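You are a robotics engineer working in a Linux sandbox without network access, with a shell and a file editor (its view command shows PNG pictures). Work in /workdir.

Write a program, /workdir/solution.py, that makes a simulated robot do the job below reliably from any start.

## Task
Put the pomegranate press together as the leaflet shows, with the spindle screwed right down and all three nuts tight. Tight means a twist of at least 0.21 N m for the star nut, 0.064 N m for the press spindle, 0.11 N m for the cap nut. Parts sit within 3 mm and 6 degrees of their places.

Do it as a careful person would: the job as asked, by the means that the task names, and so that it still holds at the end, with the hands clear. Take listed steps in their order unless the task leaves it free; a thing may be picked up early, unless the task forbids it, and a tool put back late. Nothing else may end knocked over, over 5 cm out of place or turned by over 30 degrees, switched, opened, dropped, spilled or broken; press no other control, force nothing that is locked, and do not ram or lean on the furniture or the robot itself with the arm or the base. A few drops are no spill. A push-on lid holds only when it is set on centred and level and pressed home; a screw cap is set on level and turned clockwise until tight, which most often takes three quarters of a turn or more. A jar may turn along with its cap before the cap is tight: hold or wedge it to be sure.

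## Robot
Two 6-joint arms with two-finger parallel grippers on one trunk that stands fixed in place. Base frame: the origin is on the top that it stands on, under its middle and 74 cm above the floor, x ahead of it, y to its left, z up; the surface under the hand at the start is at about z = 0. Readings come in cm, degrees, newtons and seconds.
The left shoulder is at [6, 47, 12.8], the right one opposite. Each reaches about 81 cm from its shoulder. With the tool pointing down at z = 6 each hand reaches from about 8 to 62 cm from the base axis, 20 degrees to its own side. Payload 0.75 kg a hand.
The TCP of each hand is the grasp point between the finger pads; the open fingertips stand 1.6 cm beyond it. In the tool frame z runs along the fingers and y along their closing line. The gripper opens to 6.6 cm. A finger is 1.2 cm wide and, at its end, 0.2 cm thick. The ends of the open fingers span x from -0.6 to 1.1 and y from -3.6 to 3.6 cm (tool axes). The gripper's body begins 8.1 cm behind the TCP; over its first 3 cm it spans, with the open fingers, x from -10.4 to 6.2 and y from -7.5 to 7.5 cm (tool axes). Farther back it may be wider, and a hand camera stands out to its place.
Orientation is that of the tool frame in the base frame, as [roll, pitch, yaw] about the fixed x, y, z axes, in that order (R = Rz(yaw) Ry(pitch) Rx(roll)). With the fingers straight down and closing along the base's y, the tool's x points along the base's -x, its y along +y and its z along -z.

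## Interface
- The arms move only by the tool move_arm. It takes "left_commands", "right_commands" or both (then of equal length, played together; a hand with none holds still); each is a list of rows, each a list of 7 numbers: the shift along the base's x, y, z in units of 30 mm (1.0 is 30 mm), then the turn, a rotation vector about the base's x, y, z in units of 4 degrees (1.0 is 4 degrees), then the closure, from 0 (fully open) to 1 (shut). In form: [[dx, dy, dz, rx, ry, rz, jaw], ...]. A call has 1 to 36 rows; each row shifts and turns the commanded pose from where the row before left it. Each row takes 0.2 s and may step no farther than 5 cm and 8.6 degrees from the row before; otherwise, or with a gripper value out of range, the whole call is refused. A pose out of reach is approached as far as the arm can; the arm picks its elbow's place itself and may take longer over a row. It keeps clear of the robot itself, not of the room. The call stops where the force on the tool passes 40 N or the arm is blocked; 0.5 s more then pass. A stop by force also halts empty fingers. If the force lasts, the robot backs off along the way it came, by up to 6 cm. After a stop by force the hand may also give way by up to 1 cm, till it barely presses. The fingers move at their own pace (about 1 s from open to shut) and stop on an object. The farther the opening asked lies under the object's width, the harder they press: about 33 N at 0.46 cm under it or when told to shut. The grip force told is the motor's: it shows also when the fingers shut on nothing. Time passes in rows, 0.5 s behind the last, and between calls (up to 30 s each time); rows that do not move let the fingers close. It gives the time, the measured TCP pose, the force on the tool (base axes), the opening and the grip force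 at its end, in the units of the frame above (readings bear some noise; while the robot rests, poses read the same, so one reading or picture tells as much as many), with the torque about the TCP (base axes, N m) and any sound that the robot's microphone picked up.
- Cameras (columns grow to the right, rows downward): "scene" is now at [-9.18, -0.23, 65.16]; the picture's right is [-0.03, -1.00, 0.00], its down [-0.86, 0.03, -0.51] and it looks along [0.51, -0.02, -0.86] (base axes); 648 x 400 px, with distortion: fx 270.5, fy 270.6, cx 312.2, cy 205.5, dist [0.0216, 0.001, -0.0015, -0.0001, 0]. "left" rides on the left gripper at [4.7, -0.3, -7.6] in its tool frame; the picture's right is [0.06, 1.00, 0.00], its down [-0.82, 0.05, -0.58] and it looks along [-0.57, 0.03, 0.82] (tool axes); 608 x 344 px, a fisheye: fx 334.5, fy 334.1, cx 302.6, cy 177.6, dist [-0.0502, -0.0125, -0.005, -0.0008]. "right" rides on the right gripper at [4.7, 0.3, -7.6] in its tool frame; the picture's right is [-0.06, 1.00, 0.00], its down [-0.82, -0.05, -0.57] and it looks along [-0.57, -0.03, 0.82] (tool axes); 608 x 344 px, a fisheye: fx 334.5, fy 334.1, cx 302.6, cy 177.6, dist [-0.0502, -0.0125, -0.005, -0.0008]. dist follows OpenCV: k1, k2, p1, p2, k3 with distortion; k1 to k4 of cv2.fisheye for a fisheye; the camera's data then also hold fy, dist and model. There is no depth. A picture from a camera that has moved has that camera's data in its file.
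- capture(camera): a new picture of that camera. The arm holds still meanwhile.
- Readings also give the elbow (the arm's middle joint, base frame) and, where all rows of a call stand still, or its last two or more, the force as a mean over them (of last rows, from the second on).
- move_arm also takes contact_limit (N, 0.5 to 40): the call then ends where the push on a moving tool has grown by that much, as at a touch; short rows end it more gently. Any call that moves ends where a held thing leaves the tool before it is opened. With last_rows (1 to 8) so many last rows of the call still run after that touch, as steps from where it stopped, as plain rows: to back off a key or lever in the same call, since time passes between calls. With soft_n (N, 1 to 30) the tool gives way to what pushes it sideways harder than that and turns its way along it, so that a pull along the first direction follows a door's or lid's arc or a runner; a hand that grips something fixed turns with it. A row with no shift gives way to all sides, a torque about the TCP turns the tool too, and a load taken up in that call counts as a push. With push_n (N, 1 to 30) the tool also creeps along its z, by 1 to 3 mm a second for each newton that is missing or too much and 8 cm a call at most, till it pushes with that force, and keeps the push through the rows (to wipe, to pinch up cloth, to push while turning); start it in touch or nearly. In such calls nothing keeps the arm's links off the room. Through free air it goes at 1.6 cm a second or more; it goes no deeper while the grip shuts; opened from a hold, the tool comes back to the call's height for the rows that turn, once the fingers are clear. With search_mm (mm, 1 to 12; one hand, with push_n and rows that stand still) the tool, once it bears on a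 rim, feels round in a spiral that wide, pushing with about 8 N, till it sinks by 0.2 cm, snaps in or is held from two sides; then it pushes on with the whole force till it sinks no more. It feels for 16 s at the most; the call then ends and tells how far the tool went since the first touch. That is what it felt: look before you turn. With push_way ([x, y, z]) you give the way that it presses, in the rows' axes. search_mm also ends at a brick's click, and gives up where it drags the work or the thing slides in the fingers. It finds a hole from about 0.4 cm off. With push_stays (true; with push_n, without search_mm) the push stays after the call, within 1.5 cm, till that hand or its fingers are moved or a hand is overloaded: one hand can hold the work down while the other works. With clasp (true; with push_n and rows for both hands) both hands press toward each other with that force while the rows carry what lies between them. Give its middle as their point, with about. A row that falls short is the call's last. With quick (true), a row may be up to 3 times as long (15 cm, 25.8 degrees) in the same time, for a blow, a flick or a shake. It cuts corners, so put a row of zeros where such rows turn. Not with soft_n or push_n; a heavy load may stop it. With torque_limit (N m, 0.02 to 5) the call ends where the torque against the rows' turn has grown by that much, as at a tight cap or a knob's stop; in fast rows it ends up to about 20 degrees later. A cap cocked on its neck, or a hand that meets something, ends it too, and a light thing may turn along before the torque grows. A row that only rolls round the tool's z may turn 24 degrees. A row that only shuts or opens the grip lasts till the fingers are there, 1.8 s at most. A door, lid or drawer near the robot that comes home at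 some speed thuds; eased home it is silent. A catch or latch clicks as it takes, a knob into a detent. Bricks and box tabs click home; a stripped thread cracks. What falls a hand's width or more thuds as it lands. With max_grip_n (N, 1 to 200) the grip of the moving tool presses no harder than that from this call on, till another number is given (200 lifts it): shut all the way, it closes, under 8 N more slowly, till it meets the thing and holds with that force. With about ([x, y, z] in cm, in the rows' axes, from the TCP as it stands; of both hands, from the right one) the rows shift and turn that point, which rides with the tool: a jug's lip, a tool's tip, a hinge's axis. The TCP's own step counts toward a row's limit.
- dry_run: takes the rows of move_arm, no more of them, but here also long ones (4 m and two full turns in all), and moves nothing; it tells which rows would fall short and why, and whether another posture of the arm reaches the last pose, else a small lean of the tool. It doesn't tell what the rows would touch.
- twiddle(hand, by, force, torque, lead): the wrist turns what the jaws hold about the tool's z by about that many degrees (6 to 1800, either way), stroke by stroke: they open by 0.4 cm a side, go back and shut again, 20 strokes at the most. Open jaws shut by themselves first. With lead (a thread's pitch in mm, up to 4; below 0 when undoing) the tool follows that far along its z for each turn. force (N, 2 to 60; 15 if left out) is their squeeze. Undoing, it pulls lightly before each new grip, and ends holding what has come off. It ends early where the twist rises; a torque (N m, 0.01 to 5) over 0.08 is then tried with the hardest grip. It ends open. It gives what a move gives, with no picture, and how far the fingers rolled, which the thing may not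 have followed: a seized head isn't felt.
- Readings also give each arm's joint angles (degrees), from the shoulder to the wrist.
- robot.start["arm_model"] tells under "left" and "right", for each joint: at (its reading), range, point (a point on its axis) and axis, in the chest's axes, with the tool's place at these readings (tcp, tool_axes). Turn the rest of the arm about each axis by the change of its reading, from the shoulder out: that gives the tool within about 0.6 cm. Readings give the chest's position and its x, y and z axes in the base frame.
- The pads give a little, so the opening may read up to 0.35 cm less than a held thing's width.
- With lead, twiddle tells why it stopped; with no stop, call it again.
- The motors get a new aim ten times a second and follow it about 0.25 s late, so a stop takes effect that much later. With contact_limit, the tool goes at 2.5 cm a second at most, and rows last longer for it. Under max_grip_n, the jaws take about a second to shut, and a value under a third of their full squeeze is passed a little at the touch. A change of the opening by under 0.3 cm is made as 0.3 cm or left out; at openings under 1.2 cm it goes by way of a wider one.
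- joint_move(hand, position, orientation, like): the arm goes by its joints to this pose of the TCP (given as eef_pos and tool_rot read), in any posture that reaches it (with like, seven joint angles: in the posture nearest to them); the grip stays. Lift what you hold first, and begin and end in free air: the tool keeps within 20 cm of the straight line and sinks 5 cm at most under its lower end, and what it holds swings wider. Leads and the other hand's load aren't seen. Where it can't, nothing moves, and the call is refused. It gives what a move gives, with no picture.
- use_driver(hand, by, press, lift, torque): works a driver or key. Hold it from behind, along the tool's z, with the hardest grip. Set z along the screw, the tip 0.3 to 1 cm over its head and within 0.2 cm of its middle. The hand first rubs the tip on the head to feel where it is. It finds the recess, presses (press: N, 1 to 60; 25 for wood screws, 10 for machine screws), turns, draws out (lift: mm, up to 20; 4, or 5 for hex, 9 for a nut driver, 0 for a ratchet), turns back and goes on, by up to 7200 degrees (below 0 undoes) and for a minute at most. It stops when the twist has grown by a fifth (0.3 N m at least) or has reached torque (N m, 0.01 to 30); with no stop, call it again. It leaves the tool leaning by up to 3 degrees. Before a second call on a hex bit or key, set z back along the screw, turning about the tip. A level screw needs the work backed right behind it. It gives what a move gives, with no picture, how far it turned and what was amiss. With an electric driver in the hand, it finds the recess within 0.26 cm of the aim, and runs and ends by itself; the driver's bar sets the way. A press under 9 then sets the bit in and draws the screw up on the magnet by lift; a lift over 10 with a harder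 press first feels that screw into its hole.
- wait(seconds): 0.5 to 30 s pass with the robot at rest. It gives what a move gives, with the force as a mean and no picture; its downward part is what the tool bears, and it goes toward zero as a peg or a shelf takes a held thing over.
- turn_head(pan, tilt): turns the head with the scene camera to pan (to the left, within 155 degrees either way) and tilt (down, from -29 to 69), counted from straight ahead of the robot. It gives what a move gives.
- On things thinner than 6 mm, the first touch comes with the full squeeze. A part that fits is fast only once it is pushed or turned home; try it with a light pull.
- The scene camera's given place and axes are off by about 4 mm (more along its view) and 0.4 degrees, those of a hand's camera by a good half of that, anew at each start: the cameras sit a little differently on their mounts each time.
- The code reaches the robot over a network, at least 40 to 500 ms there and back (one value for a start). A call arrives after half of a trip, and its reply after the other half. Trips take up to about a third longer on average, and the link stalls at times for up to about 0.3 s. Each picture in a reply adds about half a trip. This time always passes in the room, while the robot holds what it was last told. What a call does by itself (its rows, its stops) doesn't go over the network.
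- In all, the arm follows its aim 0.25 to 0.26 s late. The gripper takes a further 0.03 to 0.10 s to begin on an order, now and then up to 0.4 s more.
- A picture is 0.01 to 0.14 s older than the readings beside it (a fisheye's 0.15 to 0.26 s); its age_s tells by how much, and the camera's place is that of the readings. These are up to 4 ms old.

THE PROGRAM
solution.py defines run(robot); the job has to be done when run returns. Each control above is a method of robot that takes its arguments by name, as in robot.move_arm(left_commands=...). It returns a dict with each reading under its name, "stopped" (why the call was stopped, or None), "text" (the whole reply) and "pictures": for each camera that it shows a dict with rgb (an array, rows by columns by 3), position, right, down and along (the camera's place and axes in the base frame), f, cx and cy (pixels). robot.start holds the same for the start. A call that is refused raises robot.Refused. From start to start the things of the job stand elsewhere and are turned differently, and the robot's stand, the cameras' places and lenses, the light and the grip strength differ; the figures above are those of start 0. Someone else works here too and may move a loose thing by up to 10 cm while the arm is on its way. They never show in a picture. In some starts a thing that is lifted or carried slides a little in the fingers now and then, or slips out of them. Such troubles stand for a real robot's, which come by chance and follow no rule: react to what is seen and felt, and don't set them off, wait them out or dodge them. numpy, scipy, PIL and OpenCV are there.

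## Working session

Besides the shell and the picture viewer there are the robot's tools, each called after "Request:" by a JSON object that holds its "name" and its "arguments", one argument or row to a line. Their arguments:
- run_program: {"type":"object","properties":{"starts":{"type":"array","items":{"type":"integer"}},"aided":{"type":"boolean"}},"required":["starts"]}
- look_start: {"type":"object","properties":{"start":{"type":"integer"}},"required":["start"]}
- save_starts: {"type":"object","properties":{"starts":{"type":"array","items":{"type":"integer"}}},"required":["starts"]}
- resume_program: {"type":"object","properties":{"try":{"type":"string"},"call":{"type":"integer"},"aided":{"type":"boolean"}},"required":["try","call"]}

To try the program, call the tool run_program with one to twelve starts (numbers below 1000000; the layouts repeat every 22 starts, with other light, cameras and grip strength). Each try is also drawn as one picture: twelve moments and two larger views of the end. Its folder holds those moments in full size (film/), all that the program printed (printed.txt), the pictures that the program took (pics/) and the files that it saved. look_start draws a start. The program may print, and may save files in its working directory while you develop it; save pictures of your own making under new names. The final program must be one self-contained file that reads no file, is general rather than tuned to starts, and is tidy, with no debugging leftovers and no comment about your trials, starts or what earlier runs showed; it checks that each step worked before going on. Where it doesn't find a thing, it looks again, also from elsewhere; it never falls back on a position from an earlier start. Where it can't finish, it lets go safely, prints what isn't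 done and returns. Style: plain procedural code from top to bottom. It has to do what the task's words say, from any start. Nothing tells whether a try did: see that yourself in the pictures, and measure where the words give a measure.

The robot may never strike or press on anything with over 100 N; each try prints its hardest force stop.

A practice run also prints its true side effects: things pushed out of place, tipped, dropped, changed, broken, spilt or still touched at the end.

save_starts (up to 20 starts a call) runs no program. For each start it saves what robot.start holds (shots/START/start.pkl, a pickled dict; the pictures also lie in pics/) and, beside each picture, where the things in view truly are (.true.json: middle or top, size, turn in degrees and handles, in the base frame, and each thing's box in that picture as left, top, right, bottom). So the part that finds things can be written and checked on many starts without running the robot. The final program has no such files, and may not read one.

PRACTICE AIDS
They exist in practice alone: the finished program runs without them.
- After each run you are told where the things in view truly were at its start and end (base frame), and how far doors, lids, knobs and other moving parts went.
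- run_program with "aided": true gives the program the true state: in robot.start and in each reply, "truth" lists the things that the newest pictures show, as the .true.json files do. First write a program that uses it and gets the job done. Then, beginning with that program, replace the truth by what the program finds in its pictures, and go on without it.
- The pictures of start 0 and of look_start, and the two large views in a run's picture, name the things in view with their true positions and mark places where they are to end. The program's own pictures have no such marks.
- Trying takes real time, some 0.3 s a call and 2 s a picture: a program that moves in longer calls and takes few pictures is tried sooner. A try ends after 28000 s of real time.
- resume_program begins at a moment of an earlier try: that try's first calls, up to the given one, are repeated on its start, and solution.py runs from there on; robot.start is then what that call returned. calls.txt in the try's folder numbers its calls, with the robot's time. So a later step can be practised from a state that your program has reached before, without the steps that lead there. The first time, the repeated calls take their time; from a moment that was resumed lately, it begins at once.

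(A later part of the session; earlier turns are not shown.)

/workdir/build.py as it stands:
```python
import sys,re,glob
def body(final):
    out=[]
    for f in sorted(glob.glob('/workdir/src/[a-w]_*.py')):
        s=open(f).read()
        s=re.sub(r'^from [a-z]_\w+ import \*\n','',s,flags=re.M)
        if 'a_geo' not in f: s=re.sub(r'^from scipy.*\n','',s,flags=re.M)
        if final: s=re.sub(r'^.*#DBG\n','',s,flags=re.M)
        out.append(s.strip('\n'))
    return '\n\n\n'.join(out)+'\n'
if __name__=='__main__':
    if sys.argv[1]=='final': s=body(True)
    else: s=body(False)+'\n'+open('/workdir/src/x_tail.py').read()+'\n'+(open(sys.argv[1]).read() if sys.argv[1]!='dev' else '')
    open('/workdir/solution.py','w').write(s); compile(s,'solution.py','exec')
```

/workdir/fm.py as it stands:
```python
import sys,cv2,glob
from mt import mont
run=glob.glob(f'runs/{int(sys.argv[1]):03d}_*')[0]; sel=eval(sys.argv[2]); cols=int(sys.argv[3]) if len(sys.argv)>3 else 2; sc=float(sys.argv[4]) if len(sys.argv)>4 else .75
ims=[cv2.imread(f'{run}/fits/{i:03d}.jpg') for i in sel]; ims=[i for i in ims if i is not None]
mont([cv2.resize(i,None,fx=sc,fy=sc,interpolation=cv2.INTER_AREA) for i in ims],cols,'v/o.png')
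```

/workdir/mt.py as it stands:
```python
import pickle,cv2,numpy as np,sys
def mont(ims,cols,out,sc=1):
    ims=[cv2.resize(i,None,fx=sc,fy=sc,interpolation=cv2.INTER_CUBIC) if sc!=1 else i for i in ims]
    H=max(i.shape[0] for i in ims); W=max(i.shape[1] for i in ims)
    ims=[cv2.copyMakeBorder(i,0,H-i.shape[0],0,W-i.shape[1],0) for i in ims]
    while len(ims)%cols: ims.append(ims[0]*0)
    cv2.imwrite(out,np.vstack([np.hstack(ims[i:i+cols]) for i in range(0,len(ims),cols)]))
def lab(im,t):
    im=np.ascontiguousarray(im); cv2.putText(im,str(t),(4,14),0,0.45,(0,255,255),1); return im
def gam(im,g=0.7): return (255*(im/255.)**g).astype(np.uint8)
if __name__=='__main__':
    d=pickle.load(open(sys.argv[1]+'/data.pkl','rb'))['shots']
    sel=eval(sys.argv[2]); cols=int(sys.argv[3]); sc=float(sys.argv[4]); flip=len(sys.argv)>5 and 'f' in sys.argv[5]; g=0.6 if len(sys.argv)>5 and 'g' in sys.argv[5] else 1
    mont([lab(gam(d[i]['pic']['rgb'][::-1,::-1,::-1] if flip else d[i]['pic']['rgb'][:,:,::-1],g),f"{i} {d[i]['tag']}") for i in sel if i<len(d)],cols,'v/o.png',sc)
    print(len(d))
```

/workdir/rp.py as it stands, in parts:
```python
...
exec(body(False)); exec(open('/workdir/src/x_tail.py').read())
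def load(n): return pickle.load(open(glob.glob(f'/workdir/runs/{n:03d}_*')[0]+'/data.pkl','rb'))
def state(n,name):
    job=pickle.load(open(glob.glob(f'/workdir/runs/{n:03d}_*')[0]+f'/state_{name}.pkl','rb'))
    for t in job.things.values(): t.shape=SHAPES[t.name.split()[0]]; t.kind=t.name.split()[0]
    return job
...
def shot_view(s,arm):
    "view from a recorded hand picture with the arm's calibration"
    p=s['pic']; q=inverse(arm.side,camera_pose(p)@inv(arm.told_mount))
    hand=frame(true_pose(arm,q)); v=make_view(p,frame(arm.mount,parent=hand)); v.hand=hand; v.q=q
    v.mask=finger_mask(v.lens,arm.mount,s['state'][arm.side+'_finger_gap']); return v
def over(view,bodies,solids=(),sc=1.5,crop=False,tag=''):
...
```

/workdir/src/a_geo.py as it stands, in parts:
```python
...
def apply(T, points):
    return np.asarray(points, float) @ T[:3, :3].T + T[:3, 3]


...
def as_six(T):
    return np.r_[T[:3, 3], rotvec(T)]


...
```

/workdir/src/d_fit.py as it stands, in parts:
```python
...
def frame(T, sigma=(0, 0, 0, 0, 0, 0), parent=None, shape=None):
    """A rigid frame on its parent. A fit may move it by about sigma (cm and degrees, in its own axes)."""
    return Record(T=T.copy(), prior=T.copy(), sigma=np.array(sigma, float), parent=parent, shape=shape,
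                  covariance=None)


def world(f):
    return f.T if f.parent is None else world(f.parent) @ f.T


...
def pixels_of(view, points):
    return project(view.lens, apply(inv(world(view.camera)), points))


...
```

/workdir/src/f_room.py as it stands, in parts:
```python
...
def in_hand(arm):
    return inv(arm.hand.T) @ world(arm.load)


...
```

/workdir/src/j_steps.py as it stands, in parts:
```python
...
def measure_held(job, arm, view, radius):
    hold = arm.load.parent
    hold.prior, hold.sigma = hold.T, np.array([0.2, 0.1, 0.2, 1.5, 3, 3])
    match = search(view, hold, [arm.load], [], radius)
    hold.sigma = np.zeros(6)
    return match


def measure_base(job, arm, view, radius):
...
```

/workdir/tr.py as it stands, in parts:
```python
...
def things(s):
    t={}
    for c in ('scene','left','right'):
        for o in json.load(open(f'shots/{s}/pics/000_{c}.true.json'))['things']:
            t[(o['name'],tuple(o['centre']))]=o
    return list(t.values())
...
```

Request:
{"name": "run_program", "arguments": {
  "starts": [17,4,14],
  "aided": true
}}

```text
start 17: the program ran to its end; ended at 372 s after 143 calls; force stops 0; side effects: press tube0 is still touched; picture: runs/015_start17/film.png
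truly, at the start (base frame, cm): press base middle [32.1, -15.0, 9.5], turned -90.0 degrees; juice cup middle [55.1, -22.6, 2.0], turned 33.0 degrees; seed catcher middle [45.5, -18.4, 1.0], turned 102.0 degrees; juice pan middle [36.6, 8.6, 0.8], turned 53.0 degrees; drain disc middle [37.7, 29.1, 0.6], turned 152.0 degrees; press basket middle [14.1, -7.4, 2.8], turned 9.0 degrees; press plunger middle [17.8, 7.1, 2.9], turned -91.0 degrees; spacer tube middle [50.7, -30.2, 5.3], turned -96.0 degrees; spacer tube middle [50.2, -35.2, 5.3], turned -96.0 degrees; crossbar middle [34.8, -39.5, 0.9], turned -88.0 degrees; washer middle [49.0, -46.0, 1.7], turned -96.0 degrees; washer middle [48.6, -50.5, 1.7], turned -96.0 degrees; hand grip middle [22.6, -32.5, 0.6], turned -131.0 degrees; star nut middle [41.7, -31.8, 0.9], turned 79.0 degrees; star nut middle [35.7, -27.8, 0.9], turned 95.0 degrees; press spindle middle [49.6, -40.7, 4.9], turned -96.0 degrees
truly, at the end (base frame, cm): press base middle [32.1, -15.0, 9.5], turned -90.0 degrees; juice cup middle [55.1, -22.6, 2.0], turned 33.0 degrees; seed catcher middle [45.5, -18.4, 1.0], turned 102.0 degrees; juice pan middle [36.6, 8.6, 0.8], turned 53.0 degrees; drain disc middle [37.7, 29.1, 0.6], turned 152.0 degrees; press basket middle [14.1, -7.4, 2.8], turned 9.0 degrees; press plunger middle [17.8, 7.1, 2.9], turned -91.0 degrees; spacer tube middle [35.7, -20.6, 24.8], turned 38.0 degrees; spacer tube middle [50.1, -35.2, 5.3], turned -96.0 degrees; crossbar middle [34.8, -39.5, 0.9], turned -88.0 degrees; hand grip middle [22.6, -32.5, 0.6], turned -131.0 degrees; star nut middle [41.7, -31.8, 0.9], turned 79.0 degrees; star nut middle [35.7, -27.8, 0.9], turned 95.0 degrees; press spindle middle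 [49.6, -40.7, 4.9], turned -96.0 degrees; cap nut middle [14.0, -32.7, 0.9], turned -106.0 degrees; glazed scallop middle [27.4, 47.2, 1.4], turned 90.0 degrees
at64(-1.45), 2.5)] [ 0.01 -0.06] 
  before: match 0.43 0.31 base moved [-0.01 -0.01 -0.02] slip [ 0.07  0.01 -0.2  -0.42 -1.05 -0.01]
tube 1 push (0, -0.25, 0) [(np.float64(-0.2), 5.1), (np.float64(-0.24), 19.4), (np.float64(-0.65), 21.6)] [-0.03 -0.2 ] 
  before: match 0.40 0.31 base moved [ 0.03 -0.02  0.11] slip [-0.07  0.   -0.13  0.19 -0.99 -0.02]
tube 1 push (-0.25, -0.25, 0) [(np.float64(-0.5), 4.0), (np.float64(-0.51), 7.7), (np.float64(-0.55), 20.3)] [ 0.02 -0.02] 
  before: match 0.40 0.29 base moved [0.   0.03 0.  ] slip [ 0.02  0.01 -0.03  0.36 -0.16 -0.04]
tube 1 spiral (0.15, 0, 0) [(np.float64(-0.44), 3.3), (np.float64(-0.94), -3.2)] [-0.05 -0.06] 
  before: match 0.39 0.31 base moved [-0.03 -0.01 -0.01] slip [-0.   -0.03 -0.   -0.89  0.21  0.1 ]
tube 1 spiral (0, -0.25, 0) [(np.float64(-0.46), 4.2), (np.float64(-0.63), -0.1), (np.float64(-0.99), -1.5)] [-0.02 -0.15] 
  before: match 0.27 0.33 base moved [0.02 0.   0.06] slip [-0.13 -0.    0.23  0.21 -0.07 -0.01]
tube 1 spiral (-0.25, -0.25, 0) [(np.float64(-0.74), 3.0), (np.float64(-0.9), -3.6)] [-0.04  0.13] 
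  before: match 0.33 0.32 base moved [-0.01 -0.    0.02] slip [-0.12 -0.    0.12 -0.07 -0.29  0.01]
tube 1 search (0.15, 0, 0) [(np.float64(-6.86), 1.9)] [-0.41  0.04] Noneright joints allow a turn about the tool's z of: [100.0, -240.0] the right tool went since the first touch: [0.23, -0.21, -4.03]
  before: match 0.32 0.30 base moved [ 0.03 -0.   -0.19] slip [ 0.15  0.01 -0.17 -0.07  0.89 -0.01]
tube 1 search (0, -0.25, 0) [(np.float64(-1.0), 15.6)] [-0.6  -0.76] Noneright joints allow a turn about the tool's z of: [100.0, -240.0] the right tool went since the first touch: [0.28, 0.4, -0.28]
141 move_arm STOP stopped in row 2 (right hand): it sank and bears again, or is held from two sides; the commanded pose is now the measured one | 
  before: match 0.30 0.28 base moved [-0.02  0.02  0.04] slip [-0.14  0.03 -0.38  0.24  1.14 -0.09]
tube 1 search (-0.25, -0.25, 0) [(np.float64(-5.42), 5.1)] [-0.91 -0.89] stopped in row 2 (right hand): it sank and bears again, or is held from two sides; the commanded pose is now the measured oneright joints allow a turn about the tool's z of: [100.0, -240.0] the right tool went since the first touch: [0.65, 0.56, -4.86] stopped in row 2 (right hand): it sank and bears again, or is held from two sides; the commanded pose is now the measured one
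   true catcher [ 3.4 10.   0. ] 0 -168;   true tube 1 [ 5.47  0.1  20.25] 2 128; base [ 35.5 -15.  -90. ]

start 4: the program ran to its end; ended at 532 s after 238 calls; force stops 0; side effects: press yoke is still touched; picture: runs/015_start4/film.png
truly, at the start (base frame, cm): press base middle [32.6, -15.2, 9.5], turned -92.0 degrees; juice cup middle [46.7, -14.3, 2.0], turned 2.0 degrees; seed catcher middle [24.6, -48.4, 1.0], turned -151.0 degrees; juice pan middle [43.1, 9.3, 0.8], turned -92.0 degrees; drain disc middle [22.9, 1.6, 0.6], turned 164.0 degrees; press basket middle [17.1, -11.4, 2.8], turned 79.0 degrees; press plunger middle [18.7, 19.1, 2.9], turned -30.0 degrees; spacer tube middle [46.5, -29.5, 5.3], turned -90.0 degrees; spacer tube middle [46.5, -34.5, 5.3], turned -90.0 degrees; crossbar middle [34.0, -39.1, 0.9], turned -95.0 degrees; washer middle [46.5, -45.3, 1.7], turned -90.0 degrees; washer middle [46.5, -49.9, 1.7], turned -90.0 degrees; hand grip middle [22.9, -37.0, 0.6], turned 144.0 degrees; star nut middle [39.8, -30.4, 0.9], turned 88.0 degrees; star nut middle [39.9, -36.3, 0.9], turned 97.0 degrees; press spindle middle [56.6, -45.1, 1.3], turned -55.0 degrees
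truly, at the end (base frame, cm): press base middle [32.9, -15.0, 9.5], turned -90.0 degrees; juice cup middle [46.7, -14.3, 2.0], turned 2.0 degrees; seed catcher middle [24.6, -48.4, 1.0], turned -151.0 degrees; juice pan middle [43.1, 9.3, 0.8], turned -92.0 degrees; drain disc middle [22.9, 1.6, 0.6], turned 164.0 degrees; press basket middle [17.1, -11.4, 2.8], turned 79.0 degrees; press plunger middle [18.7, 19.1, 2.9], turned -30.0 degrees; spacer tube middle [46.5, -29.5, 5.3], turned -90.0 degrees; spacer tube middle [46.5, -34.5, 5.3], turned -90.0 degrees; crossbar middle [36.3, -15.2, 20.2], turned 90.0 degrees; hand grip middle [22.9, -37.0, 0.6], turned 144.0 degrees; star nut middle [39.8, -30.4, 0.9], turned 88.0 degrees; star nut middle [39.9, -36.3, 0.9], turned 97.0 degrees; press spindle middle [56.6, -45.1, 1.3], turned -55.0 degrees; cap nut middle [33.6, -51.1, 0.9], turned 158.0 degrees; glazed scallop middle [27.4, 47.2, 1.4], turned 90.0 degrees
 [(np.float64(-2.07), -4.0)] [ 0.06 -0.  ] stopped in row 2 (right hand): it sank and bears again, or is held from two sides; the commanded pose is now the measured oneright joints allow a turn about the tool's z of: [30.0, -310.0] the right tool went since the first touch: [-0.03, -0.15, -0.63] stopped in row 2 (right hand): it sank and bears again, or is held from two sides; the commanded pose is now the measured one
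  before: match 0.38 0.50 base moved [ 0.04  0.02 -0.27] slip [ 0.08  0.05 -0.01 -0.    0.42 -0.54]
bar search (0, -0.25, 0) [(np.float64(-5.73), 1.4)] [-0.02  0.17] Noneright joints allow a turn about the tool's z of: [30.0, -310.0] the right tool went since the first touch: [0.02, -0.17, -5.91]
  before: match 0.19 0.47 base moved [0.07 0.14 0.82] slip [ 0.14 -0.06  0.21 -0.    1.49  1.01]
bar search (-0.25, -0.25, 0) [(np.float64(-6.38), 0.9)] [ 0.05 -0.02] Noneright joints allow a turn about the tool's z of: [30.0, -310.0] the right tool went since the first touch: [-0.12, -0.14, -4.92]
214 move_arm STOP stopped in row 2 (right hand): it sank and bears again, or is held from two sides; the commanded pose is now the measured one | 
  before: match 0.21 0.46 base moved [-0.02  0.11  0.52] slip [-0.13 -0.01 -0.07 -0.05 -0.88  1.51]
bar search (0, 0, 2) [(np.float64(-2.23), 6.1)] [ 0.08 -0.27] stopped in row 2 (right hand): it sank and bears again, or is held from two sides; the commanded pose is now the measured oneright joints allow a turn about the tool's z of: [40.0, -310.0] the right tool went since the first touch: [-0.04, -0.1, -0.92] stopped in row 2 (right hand): it sank and bears again, or is held from two sides; the commanded pose is now the measured one
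236 move_arm STOP stopped in row 2 (right hand): it sank and bears again, or is held from two sides; the commanded pose is now the measured one | 
  before: match 0.22 0.50 base moved [-0.05 -0.01  0.37] slip [ 0.21 -0.04  0.12 -0.08  2.8  -0.07]
bar search (0, 0.15, -1.5) [(np.float64(-1.08), 8.9)] [ 0.33 -0.4 ] stopped in row 2 (right hand): it sank and bears again, or is held from two sides; the commanded pose is now the measured oneright joints allow a turn about the tool's z of: [30.0, -310.0] the right tool went since the first touch: [-0.05, 0.01, -1.0] stopped in row 2 (right hand): it sank and bears again, or is held from two sides; the commanded pose is now the measured one
   true cup [-0.7 10.4  0. ] 0 92;   true bar [ 0.2  -0.02 19.3 ] 1 180; base [ 36.3 -15.  -90. ]

start 14: the program ran to its end; ended at 385 s after 154 calls; force stops 3, the hardest at 42 N; side effects: none; picture: runs/015_start14/film.png
truly, at the start (base frame, cm): press base middle [29.3, -16.6, 9.5], turned -95.0 degrees; juice cup middle [59.6, -45.9, 2.0], turned 108.0 degrees; seed catcher middle [16.8, -32.3, 1.0], turned 19.0 degrees; juice pan middle [41.8, 6.8, 0.8], turned 68.0 degrees; drain disc middle [14.4, -9.8, 0.6], turned -43.0 degrees; press basket middle [26.3, 2.6, 2.8], turned -103.0 degrees; press plunger middle [25.7, 17.9, 2.9], turned 34.0 degrees; spacer tube middle [46.5, -29.5, 5.3], turned -90.0 degrees; spacer tube middle [46.5, -34.5, 5.3], turned -90.0 degrees; crossbar middle [30.1, -36.2, 0.9], turned -76.0 degrees; washer middle [46.5, -45.3, 1.7], turned -90.0 degrees; hand grip middle [20.6, -46.7, 0.6], turned -101.0 degrees; star nut middle [45.7, -12.8, 0.9], turned -16.0 degrees; star nut middle [45.9, -23.8, 0.9], turned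 -144.0 degrees; press spindle middle [52.3, -35.4, 1.3], turned 46.0 degrees; cap nut middle [39.6, -41.2, 0.9], turned 51.0 degrees
truly, at the end (base frame, cm): press base middle [29.2, -16.7, 9.5], turned -96.0 degrees; juice cup middle [59.6, -45.9, 2.0], turned 108.0 degrees; seed catcher middle [16.8, -32.3, 1.0], turned 19.0 degrees; juice pan middle [41.8, 6.8, 0.8], turned 68.0 degrees; drain disc middle [14.4, -9.8, 0.6], turned -43.0 degrees; press basket middle [26.3, 2.6, 2.8], turned -103.0 degrees; press plunger middle [25.7, 17.9, 2.9], turned 34.0 degrees; spacer tube middle [46.5, -29.5, 5.3], turned -90.0 degrees; spacer tube middle [46.5, -34.5, 5.3], turned -90.0 degrees; crossbar middle [30.1, -36.2, 0.9], turned -76.0 degrees; washer middle [32.5, -26.8, 0.1], turned -166.0 degrees; hand grip middle [20.6, -46.7, 0.6], turned -101.0 degrees; star nut middle [45.7, -12.8, 0.9], turned -16.0 degrees; star nut middle [45.9, -23.8, 0.9], turned -144.0 degrees; press spindle middle [52.3, -35.4, 1.3], turned 46.0 degrees; cap nut middle [39.6, -41.2, 0.9], turned 51.0 degrees
ral (0, -0.25, 0) [(np.float64(0.29), 16.7), (np.float64(0.27), 18.1), (np.float64(0.28), 18.6)] [0.14 0.1 ] 
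  before: match 0.27 0.46 base moved [-0.02  0.01  0.09] slip [-0.07  0.03 -0.04  0.08 -0.6   0.02]
washer 1 spiral (-0.25, -0.25, 0) [(np.float64(0.34), 25.4), (np.float64(0.31), 18.4), (np.float64(0.33), 20.1)] [0.16 0.1 ] 
127 move_arm STOP stopped in row 2 (right hand): it sank and bears again, or is held from two sides; the commanded pose is now the measured one | 
  before: match 0.31 0.46 base moved [ 0.02  0.01 -0.02] slip [-0.09 -0.01 -0.01  0.17 -0.11 -0.01]
washer 1 search (0.15, 0, 0) [(np.float64(-1.33), 0.6)] [-0.83 -0.27] stopped in row 2 (right hand): it sank and bears again, or is held from two sides; the commanded pose is now the measured oneright joints allow a turn about the tool's z of: [210.0, -130.0] the right tool went since the first touch: [0.82, 0.2, -1.71] stopped in row 2 (right hand): it sank and bears again, or is held from two sides; the commanded pose is now the measured one
140 move_arm STOP stopped in row 2 (right hand): it sank and bears again, or is held from two sides; the commanded pose is now the measured one | 
  before: match 0.34 0.47 base moved [-0.02 -0.01  0.04] slip [-0.14  0.08 -0.01  0.18 -0.57  0.06]
washer 1 search (0, -0.25, 0) [(np.float64(-1.66), 0.4)] [ 1.48 -0.2 ] stopped in row 2 (right hand): it sank and bears again, or is held from two sides; the commanded pose is now the measured oneright joints allow a turn about the tool's z of: [210.0, -130.0] the right tool went since the first touch: [-1.54, 0.34, -2.11] stopped in row 2 (right hand): it sank and bears again, or is held from two sides; the commanded pose is now the measured one
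152 move_arm STOP stopped in row 2 (right hand): it sank and bears again, or is held from two sides; the commanded pose is now the measured one | 
  before: match 0.35 0.49 base moved [ 0.02 -0.01 -0.01] slip [-0.07 -0.04  0.02  0.06 -0.2  -0.03]
washer 1 search (-0.25, -0.25, 0) [(np.float64(-1.64), 0.4)] [-1.07  0.72] stopped in row 2 (right hand): it sank and bears again, or is held from two sides; the commanded pose is now the measured oneright joints allow a turn about the tool's z of: [210.0, -130.0] the right tool went since the first touch: [0.93, -0.64, -2.12] stopped in row 2 (right hand): it sank and bears again, or is held from two sides; the commanded pose is now the measured one
   true washer 1 [9.7  0.94 0.  ] 0 -70; base [ 32.58 -17.06 -96.  ]
```

```bash
cd /workdir; for r in 17 4 14; do sed 's/np.float64//g' runs/015_start$r/printed.txt | grep -v "STOP stopped in row 2" | cut -c1-150 | head -42; done
```

```text
  calibrated right [0.82 1.3  1.64 1.45 2.18 0.39 1.38] [-0.   -0.34  0.33 -0.27  0.39  0.57 -0.36 -0.23 -0.28  0.04 -0.24 -0.12]
== cal call 31 t=90.0
tube 1 1.8772041697017061
  at grasp 0.32 [-0.11  0.11 -0.05] [-0.22 -0.15  0.08  0.31 -0.5  -0.02]
  gap 1.51 32.9
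== hover call 47 t=131.3
  before: match 0.41 0.30 base moved [-0.01  0.    0.01] slip [ 0.   -0.   -0.   -0.02 -0.02  0.  ]
tube 1 push (0, 0, 0) [((-0.14), 6.3), ((-0.19), 18.8), ((-0.5), 22.6)] [-0.08 -0.3 ] 
  before: match 0.38 0.31 base moved [ 0.    0.01 -0.01] slip [-0.06  0.02 -0.16  1.24  0.51 -0.08]
tube 1 push (0.15, 0, 0) [((-0.3), 3.6), ((-0.34), 7.6), ((-1.45), 2.5)] [ 0.01 -0.06] 
  before: match 0.43 0.31 base moved [-0.01 -0.01 -0.02] slip [ 0.07  0.01 -0.2  -0.42 -1.05 -0.01]
tube 1 push (0, -0.25, 0) [((-0.2), 5.1), ((-0.24), 19.4), ((-0.65), 21.6)] [-0.03 -0.2 ] 
  before: match 0.40 0.31 base moved [ 0.03 -0.02  0.11] slip [-0.07  0.   -0.13  0.19 -0.99 -0.02]
tube 1 push (-0.25, -0.25, 0) [((-0.5), 4.0), ((-0.51), 7.7), ((-0.55), 20.3)] [ 0.02 -0.02] 
  before: match 0.40 0.29 base moved [0.   0.03 0.  ] slip [ 0.02  0.01 -0.03  0.36 -0.16 -0.04]
tube 1 spiral (0.15, 0, 0) [((-0.44), 3.3), ((-0.94), -3.2)] [-0.05 -0.06] 
  before: match 0.39 0.31 base moved [-0.03 -0.01 -0.01] slip [-0.   -0.03 -0.   -0.89  0.21  0.1 ]
tube 1 spiral (0, -0.25, 0) [((-0.46), 4.2), ((-0.63), -0.1), ((-0.99), -1.5)] [-0.02 -0.15] 
  before: match 0.27 0.33 base moved [0.02 0.   0.06] slip [-0.13 -0.    0.23  0.21 -0.07 -0.01]
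tube 1 spiral (-0.25, -0.25, 0) [((-0.74), 3.0), ((-0.9), -3.6)] [-0.04  0.13] 
  before: match 0.33 0.32 base moved [-0.01 -0.    0.02] slip [-0.12 -0.    0.12 -0.07 -0.29  0.01]
tube 1 search (0.15, 0, 0) [((-6.86), 1.9)] [-0.41  0.04] Noneright joints allow a turn about the tool's z of: [100.0, -240.0] the right tool went sin
  before: match 0.32 0.30 base moved [ 0.03 -0.   -0.19] slip [ 0.15  0.01 -0.17 -0.07  0.89 -0.01]
tube 1 search (0, -0.25, 0) [((-1.0), 15.6)] [-0.6  -0.76] Noneright joints allow a turn about the tool's z of: [100.0, -240.0] the right tool went si
  before: match 0.30 0.28 base moved [-0.02  0.02  0.04] slip [-0.14  0.03 -0.38  0.24  1.14 -0.09]
tube 1 search (-0.25, -0.25, 0) [((-5.42), 5.1)] [-0.91 -0.89] stopped in row 2 (right hand): it sank and bears again, or is held from two sides; the 
   true catcher [ 3.4 10.   0. ] 0 -168;   true tube 1 [ 5.47  0.1  20.25] 2 128; base [ 35.5 -15.  -90. ]
  calibrated right [0.78 0.61 1.05 1.93 0.93 3.36 1.11] [-0.01 -0.26 -0.1  -0.01  0.68  1.71 -0.34  0.11 -0.23  0.09 -0.25 -0.15]
== cal call 30 t=73.8
bar 2.474876396009898
  at grasp 0.48 [-0.06  0.23 -0.07] [-0.21  0.01  0.01  0.1  -0.06  0.24]
  gap 3.17 25.1
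== hover call 43 t=104.0
  before: match 0.51 0.53 base moved [-0.04 -0.03  0.2 ] slip [ 0.   -0.   -0.01  0.05  0.08  0.  ]
bar push (0, 0, 0) [((0.01), 5.7), ((-0.04), 10.5), ((-0.09), 21.2)] [-0.06 -0.11] 
  before: match 0.53 0.52 base moved [-0.    0.01  0.06] slip [ 0.01  0.   -0.03  0.18 -1.46  0.35]
bar push (0.15, 0, 0) [((-0.02), 9.0), ((-0.05), 18.2), ((-0.11), 21.7)] [-0.04 -0.08] 
  before: match 0.51 0.51 base moved [-0.03  0.06  0.04] slip [ 0.01  0.   -0.04  0.27 -1.39  0.31]
bar push (0, -0.25, 0) [((0.02), 13.9), ((-0.01), 16.9), ((-0.08), 12.7)] [-0.05 -0.14] 
  before: match 0.47 0.51 base moved [-0.01 -0.06  0.08] slip [ 0.01 -0.   -0.03  0.07 -1.52  0.18]
bar push (-0.25, -0.25, 0) [((0.03), 6.8), ((-0.01), 13.5), ((-0.08), 20.5)] [-0.26 -0.33] 
  before: match 0.47 0.50 base moved [ 0.01  0.01 -0.04] slip [ 0.01 -0.   -0.02  0.04 -1.87  0.11]
bar push (0, 0, 2) [((0.06), -1.1), ((-0.0), 17.4), ((-0.09), 21.5)] [-0.06 -0.16] 
  before: match 0.47 0.51 base moved [ 0.02 -0.01 -0.12] slip [ 0.    0.   -0.04 -0.04 -1.46  0.01]
bar push (0, 0.15, -1.5) [((0.07), 8.8), ((0.03), 15.7), ((-0.08), 21.1)] [-0.17 -0.18] 
  before: match 0.48 0.51 base moved [-0.   -0.01 -0.09] slip [ 0.01  0.01 -0.05  0.06 -1.47 -0.03]
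bar spiral (0.15, 0, 0) [((0.05), 2.7), ((-1.01), -4.2)] [0.08 0.06] 
  before: match 0.48 0.52 base moved [ 0.03 -0.07 -0.06] slip [ 0.02 -0.01 -0.02 -0.32  0.5  -0.04]
bar spiral (0, -0.25, 0) [((0.07), 9.6), ((0.02), 4.0), ((-0.84), -4.6)] [-0.21  0.1 ] 
  before: match 0.45 0.51 base moved [-0.06  0.04 -0.19] slip [-0.02 -0.01 -0.06 -0.02  0.84  0.02]
bar spiral (-0.25, -0.25, 0) [((0.1), 4.6), ((0.01), 5.0), ((-0.06), 6.0)] [0.12 0.02] 
  before: match 0.45 0.51 base moved [ 0.04 -0.02  0.07] slip [-0.07 -0.   -0.1   0.16 -0.65  0.17]
bar spiral (0, 0, 2) [((0.07), 10.5), ((0.02), 4.8), ((-0.99), -4.3)] [0.01 0.16] 
  before: match 0.41 0.52 base moved [0.01 0.06 0.26] slip [-0.    0.01 -0.03 -0.11  5.71  0.47]
bar spiral (0, 0.15, -1.5) [((0.02), 3.9), ((-0.41), 4.1), ((-1.24), -5.4)] [ 0.25 -0.22] 
  before: match 0.34 0.49 base moved [-0.26 -0.03 -0.56] slip [-0.08  0.01  0.04  0.07  1.5   1.17]
bar search (0.15, 0, 0) [((-2.07), -4.0)] [ 0.06 -0.  ] stopped in row 2 (right hand): it sank and bears again, or is held from two sides; the command
  before: match 0.38 0.50 base moved [ 0.04  0.02 -0.27] slip [ 0.08  0.05 -0.01 -0.    0.42 -0.54]
bar search (0, -0.25, 0) [((-5.73), 1.4)] [-0.02  0.17] Noneright joints allow a turn about the tool's z of: [30.0, -310.0] the right tool went since 
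  before: match 0.19 0.47 base moved [0.07 0.14 0.82] slip [ 0.14 -0.06  0.21 -0.    1.49  1.01]
bar search (-0.25, -0.25, 0) [((-6.38), 0.9)] [ 0.05 -0.02] Noneright joints allow a turn about the tool's z of: [30.0, -310.0] the right tool went si
  before: match 0.21 0.46 base moved [-0.02  0.11  0.52] slip [-0.13 -0.01 -0.07 -0.05 -0.88  1.51]
bar search (0, 0, 2) [((-2.23), 6.1)] [ 0.08 -0.27] stopped in row 2 (right hand): it sank and bears again, or is held from two sides; the commanded p
  before: match 0.22 0.50 base moved [-0.05 -0.01  0.37] slip [ 0.21 -0.04  0.12 -0.08  2.8  -0.07]
bar search (0, 0.15, -1.5) [((-1.08), 8.9)] [ 0.33 -0.4 ] stopped in row 2 (right hand): it sank and bears again, or is held from two sides; the comma
   true cup [-0.7 10.4  0. ] 0 92;   true bar [ 0.2  -0.02 19.3 ] 1 180; base [ 36.3 -15.  -90. ]
  calibrated right [1.27 1.44 0.94 1.2  2.4  0.98 2.15] [ 0.01 -0.14 -0.03  1.85  0.82 -1.67  0.11 -0.07 -0.22  0.14 -0.32 -0.07]
== cal call 32 t=96.5
washer 1 1.449470885905799
  at grasp 0.45 [ 0.05  0.01 -0.14] [-0.07 -0.03  0.06 -0.07  0.15 -0.19]
  gap 1.48 6.6
== hover call 46 t=129.3
56 move_arm STOP stopped in row 7 (right hand): the held thing left the tool; the commanded pose is now the measured one | 
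  before: match 0.32 0.45 base moved [ 0.01 -0.01  0.06] slip [ 0.    0.02  0.    0.39 -0.57  0.01]
washer 1 push (0, 0, 0) [((-0.05), 1.4), ((-0.93), 1.3), ((-0.95), 24.3)] [-0.18  0.03] 
58 move_arm STOP stopped in row 7 (right hand): the held thing left the tool; the commanded pose is now the measured one | 
70 move_arm STOP stopped in row 9 (right hand): the force on the tool passed its limit at 42 N (the readings are from after the stop); the commanded p
  before: match 0.19 0.44 base moved [ 0.17 -0.05 -1.  ] slip [ 0.24  0.05  0.08  0.03 -0.7   0.04]
washer 1 push (0.15, 0, 0) [((0.36), 26.3), ((0.35), 37.4), ((0.36), 1.6)] [0.01 0.09] 
  before: match 0.25 0.45 base moved [ 0.02 -0.02 -0.01] slip [-0.13  0.01 -0.05  0.    0.4   0.01]
washer 1 push (0, -0.25, 0) [((-0.02), 15.7), ((-0.3), 22.6), ((-0.44), 33.4)] [ 0.32 -0.14] 
93 move_arm STOP stopped in row 9 (right hand): the force on the tool passed its limit at 40 N (the readings are from after the stop); the commanded p
94 move_arm STOP stopped in row 10 (right hand): the force on the tool passed its limit at 41 N (the readings are from after the stop); the commanded 
  before: match 0.20 0.46 base moved [-0.    0.02  0.  ] slip [ 0.03  0.05  0.02  0.11 -0.14  0.03]
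washer 1 push (-0.25, -0.25, 0) [((0.38), 27.2), ((0.4), 2.2), ((0.39), 2.0)] [-0.02  0.01] 
  before: match 0.23 0.43 base moved [-0.   -0.02  0.04] slip [ 0.42  0.24  0.11  0.27 -1.15  0.19]
washer 1 spiral (0.15, 0, 0) [((0.29), 22.4), ((0.27), 19.7), ((0.27), 16.1)] [ 0.15 -0.  ] 
  before: match 0.25 0.45 base moved [0.   0.03 0.01] slip [-0.02  0.12 -0.04  0.16 -0.57  0.09]
washer 1 spiral (0, -0.25, 0) [((0.29), 16.7), ((0.27), 18.1), ((0.28), 18.6)] [0.14 0.1 ] 
  before: match 0.27 0.46 base moved [-0.02  0.01  0.09] slip [-0.07  0.03 -0.04  0.08 -0.6   0.02]
washer 1 spiral (-0.25, -0.25, 0) [((0.34), 25.4), ((0.31), 18.4), ((0.33), 20.1)] [0.16 0.1 ] 
  before: match 0.31 0.46 base moved [ 0.02  0.01 -0.02] slip [-0.09 -0.01 -0.01  0.17 -0.11 -0.01]
washer 1 search (0.15, 0, 0) [((-1.33), 0.6)] [-0.83 -0.27] stopped in row 2 (right hand): it sank and bears again, or is held from two sides; the com
  before: match 0.34 0.47 base moved [-0.02 -0.01  0.04] slip [-0.14  0.08 -0.01  0.18 -0.57  0.06]
washer 1 search (0, -0.25, 0) [((-1.66), 0.4)] [ 1.48 -0.2 ] stopped in row 2 (right hand): it sank and bears again, or is held from two sides; the co
  before: match 0.35 0.49 base moved [ 0.02 -0.01 -0.01] slip [-0.07 -0.04  0.02  0.06 -0.2  -0.03]
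washer 1 search (-0.25, -0.25, 0) [((-1.64), 0.4)] [-1.07  0.72] stopped in row 2 (right hand): it sank and bears again, or is held from two sides; th
   true washer 1 [9.7  0.94 0.  ] 0 -70; base [ 32.58 -17.06 -96.  ]
```

```bash
cd /workdir && python - <<'E'
import cv2,glob
from mt import mont
ims=[]
for s,ids in (('14',(8,10)),('17',(10,12)),('4',(10,12))):
    print(len(glob.glob(f'runs/015_start{s}/fits/*')))
    for i in ids: ims.append(cv2.imread(f'runs/015_start{s}/fits/{i:03d}.jpg')[:,56:-56])
mont(ims,2,'v/o.png')
E
```

```text
20
20
26
```

View /workdir/v/o.png

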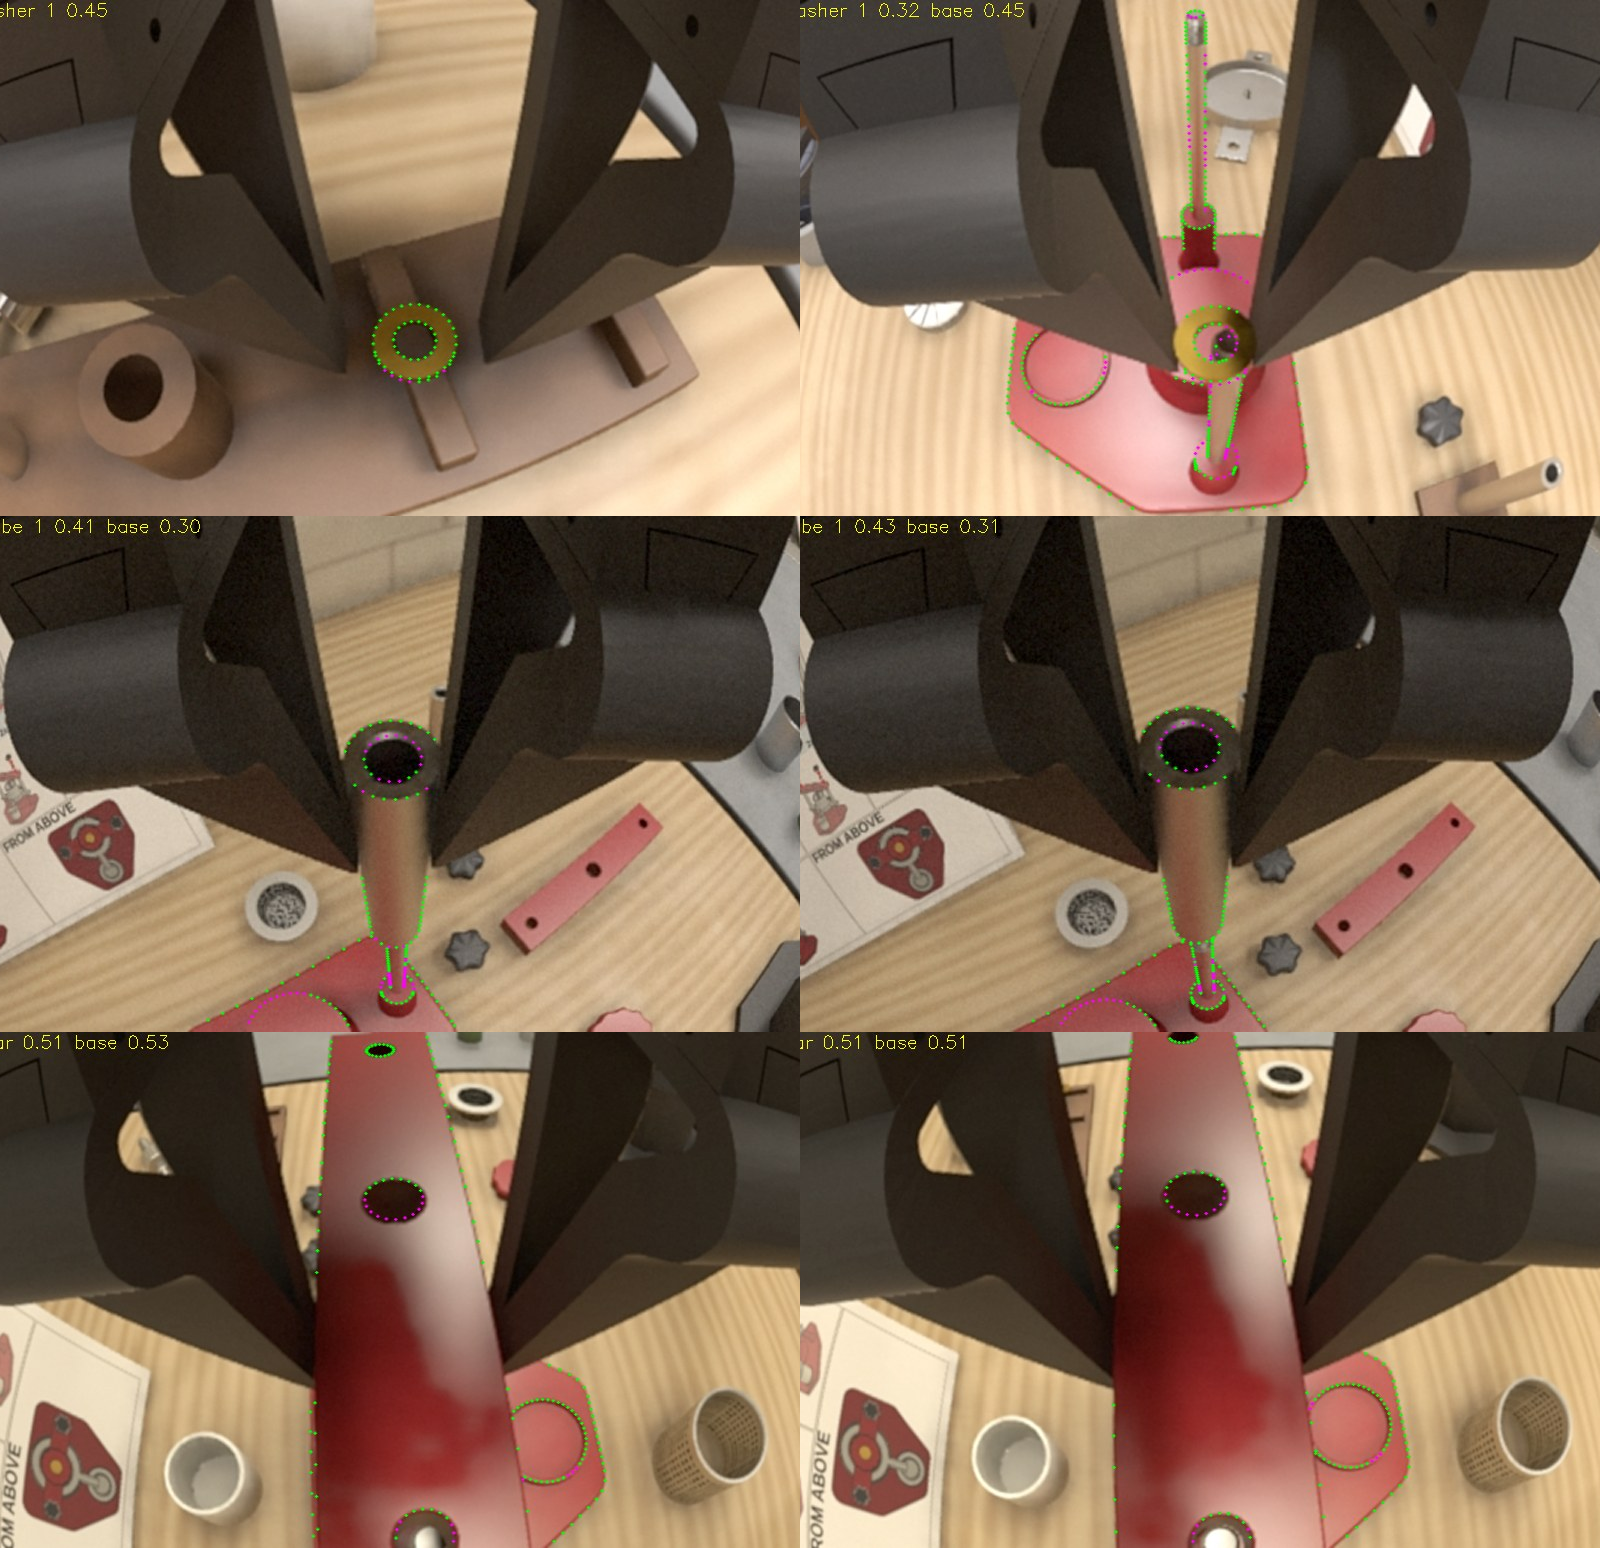

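```bash
cd /workdir && python - <<'E'
s=open('rp.py').read()
s=s.replace("def load(n): return pickle.load(open(glob.glob(f'/workdir/runs/{n:03d}_*')[0]+'/data.pkl','rb'))","def rdir(n): return glob.glob(f'/workdir/runs/{n:03d}_*' if isinstance(n,int) else f'/workdir/runs/{n[0]:03d}_start{n[1]}')[0]\ndef load(n): return pickle.load(open(rdir(n)+'/data.pkl','rb'))")
s=s.replace("glob.glob(f'/workdir/runs/{n:03d}_*')[0]+f'/state_","rdir(n)+f'/state_")
open('rp.py','w').write(s)
s=open('fm.py').read()
s=s.replace("run=glob.glob(f'runs/{int(sys.argv[1]):03d}_*')[0]","a=sys.argv[1].split(',');run=glob.glob(f'runs/{int(a[0]):03d}_start'+(a[1] if len(a)>1 else '*'))[0]")
open('fm.py','w').write(s)
E
cat > t1.py <<'E'
from rp import *
ims=[]
def crop(v,bodies,pt,half,sc=6):
    im=over(v,bodies,sc=sc); p=(v.lens.size-pixels_of(v,pt)-.5)*sc; x,y=np.clip(p.astype(int),half*sc,v.lens.size*sc-half*sc)
    return im[y-half*sc:y+half*sc,x-half*sc:x+half*sc]
for st,ids in ((14,(-0,1)),(4,(0,1))):
    job=state((15,st),'hover'); d=load((15,st)); R=job.arms['right']
    S=[s for s in d['shots'] if s['tag'] and s['cam']=='right']
    for s in S[3:4]:
        v=shot_view(s,R); R.hand.T=v.hand.T; v.camera=frame(world(v.camera))
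        print(measure_held(job,R,v,.4),measure_base(job,R,v,.4),as_six(in_hand(R)))
        b=job.things['base']
        if st==14: ims+=[crop(v,[R.load,b],world(R.load)[:3,3],45),crop(v,[],world(R.load)[:3,3],45)]
        else: ims+=[crop(v,[R.load,b],apply(world(R.load),(x,0,1.8)),45) for x in(-6.8,0,6.8)]
mont(ims,3,'v/o.png')
E
python t1.py
```

```text
0.32233124506037353 0.44781811821200124 [   0.55    0.      1.26 -109.42  142.12    0.05]
0.5106516611260765 0.5252382067484116 [  -2.76    0.02    1.92 -179.79    1.17    0.55]
```

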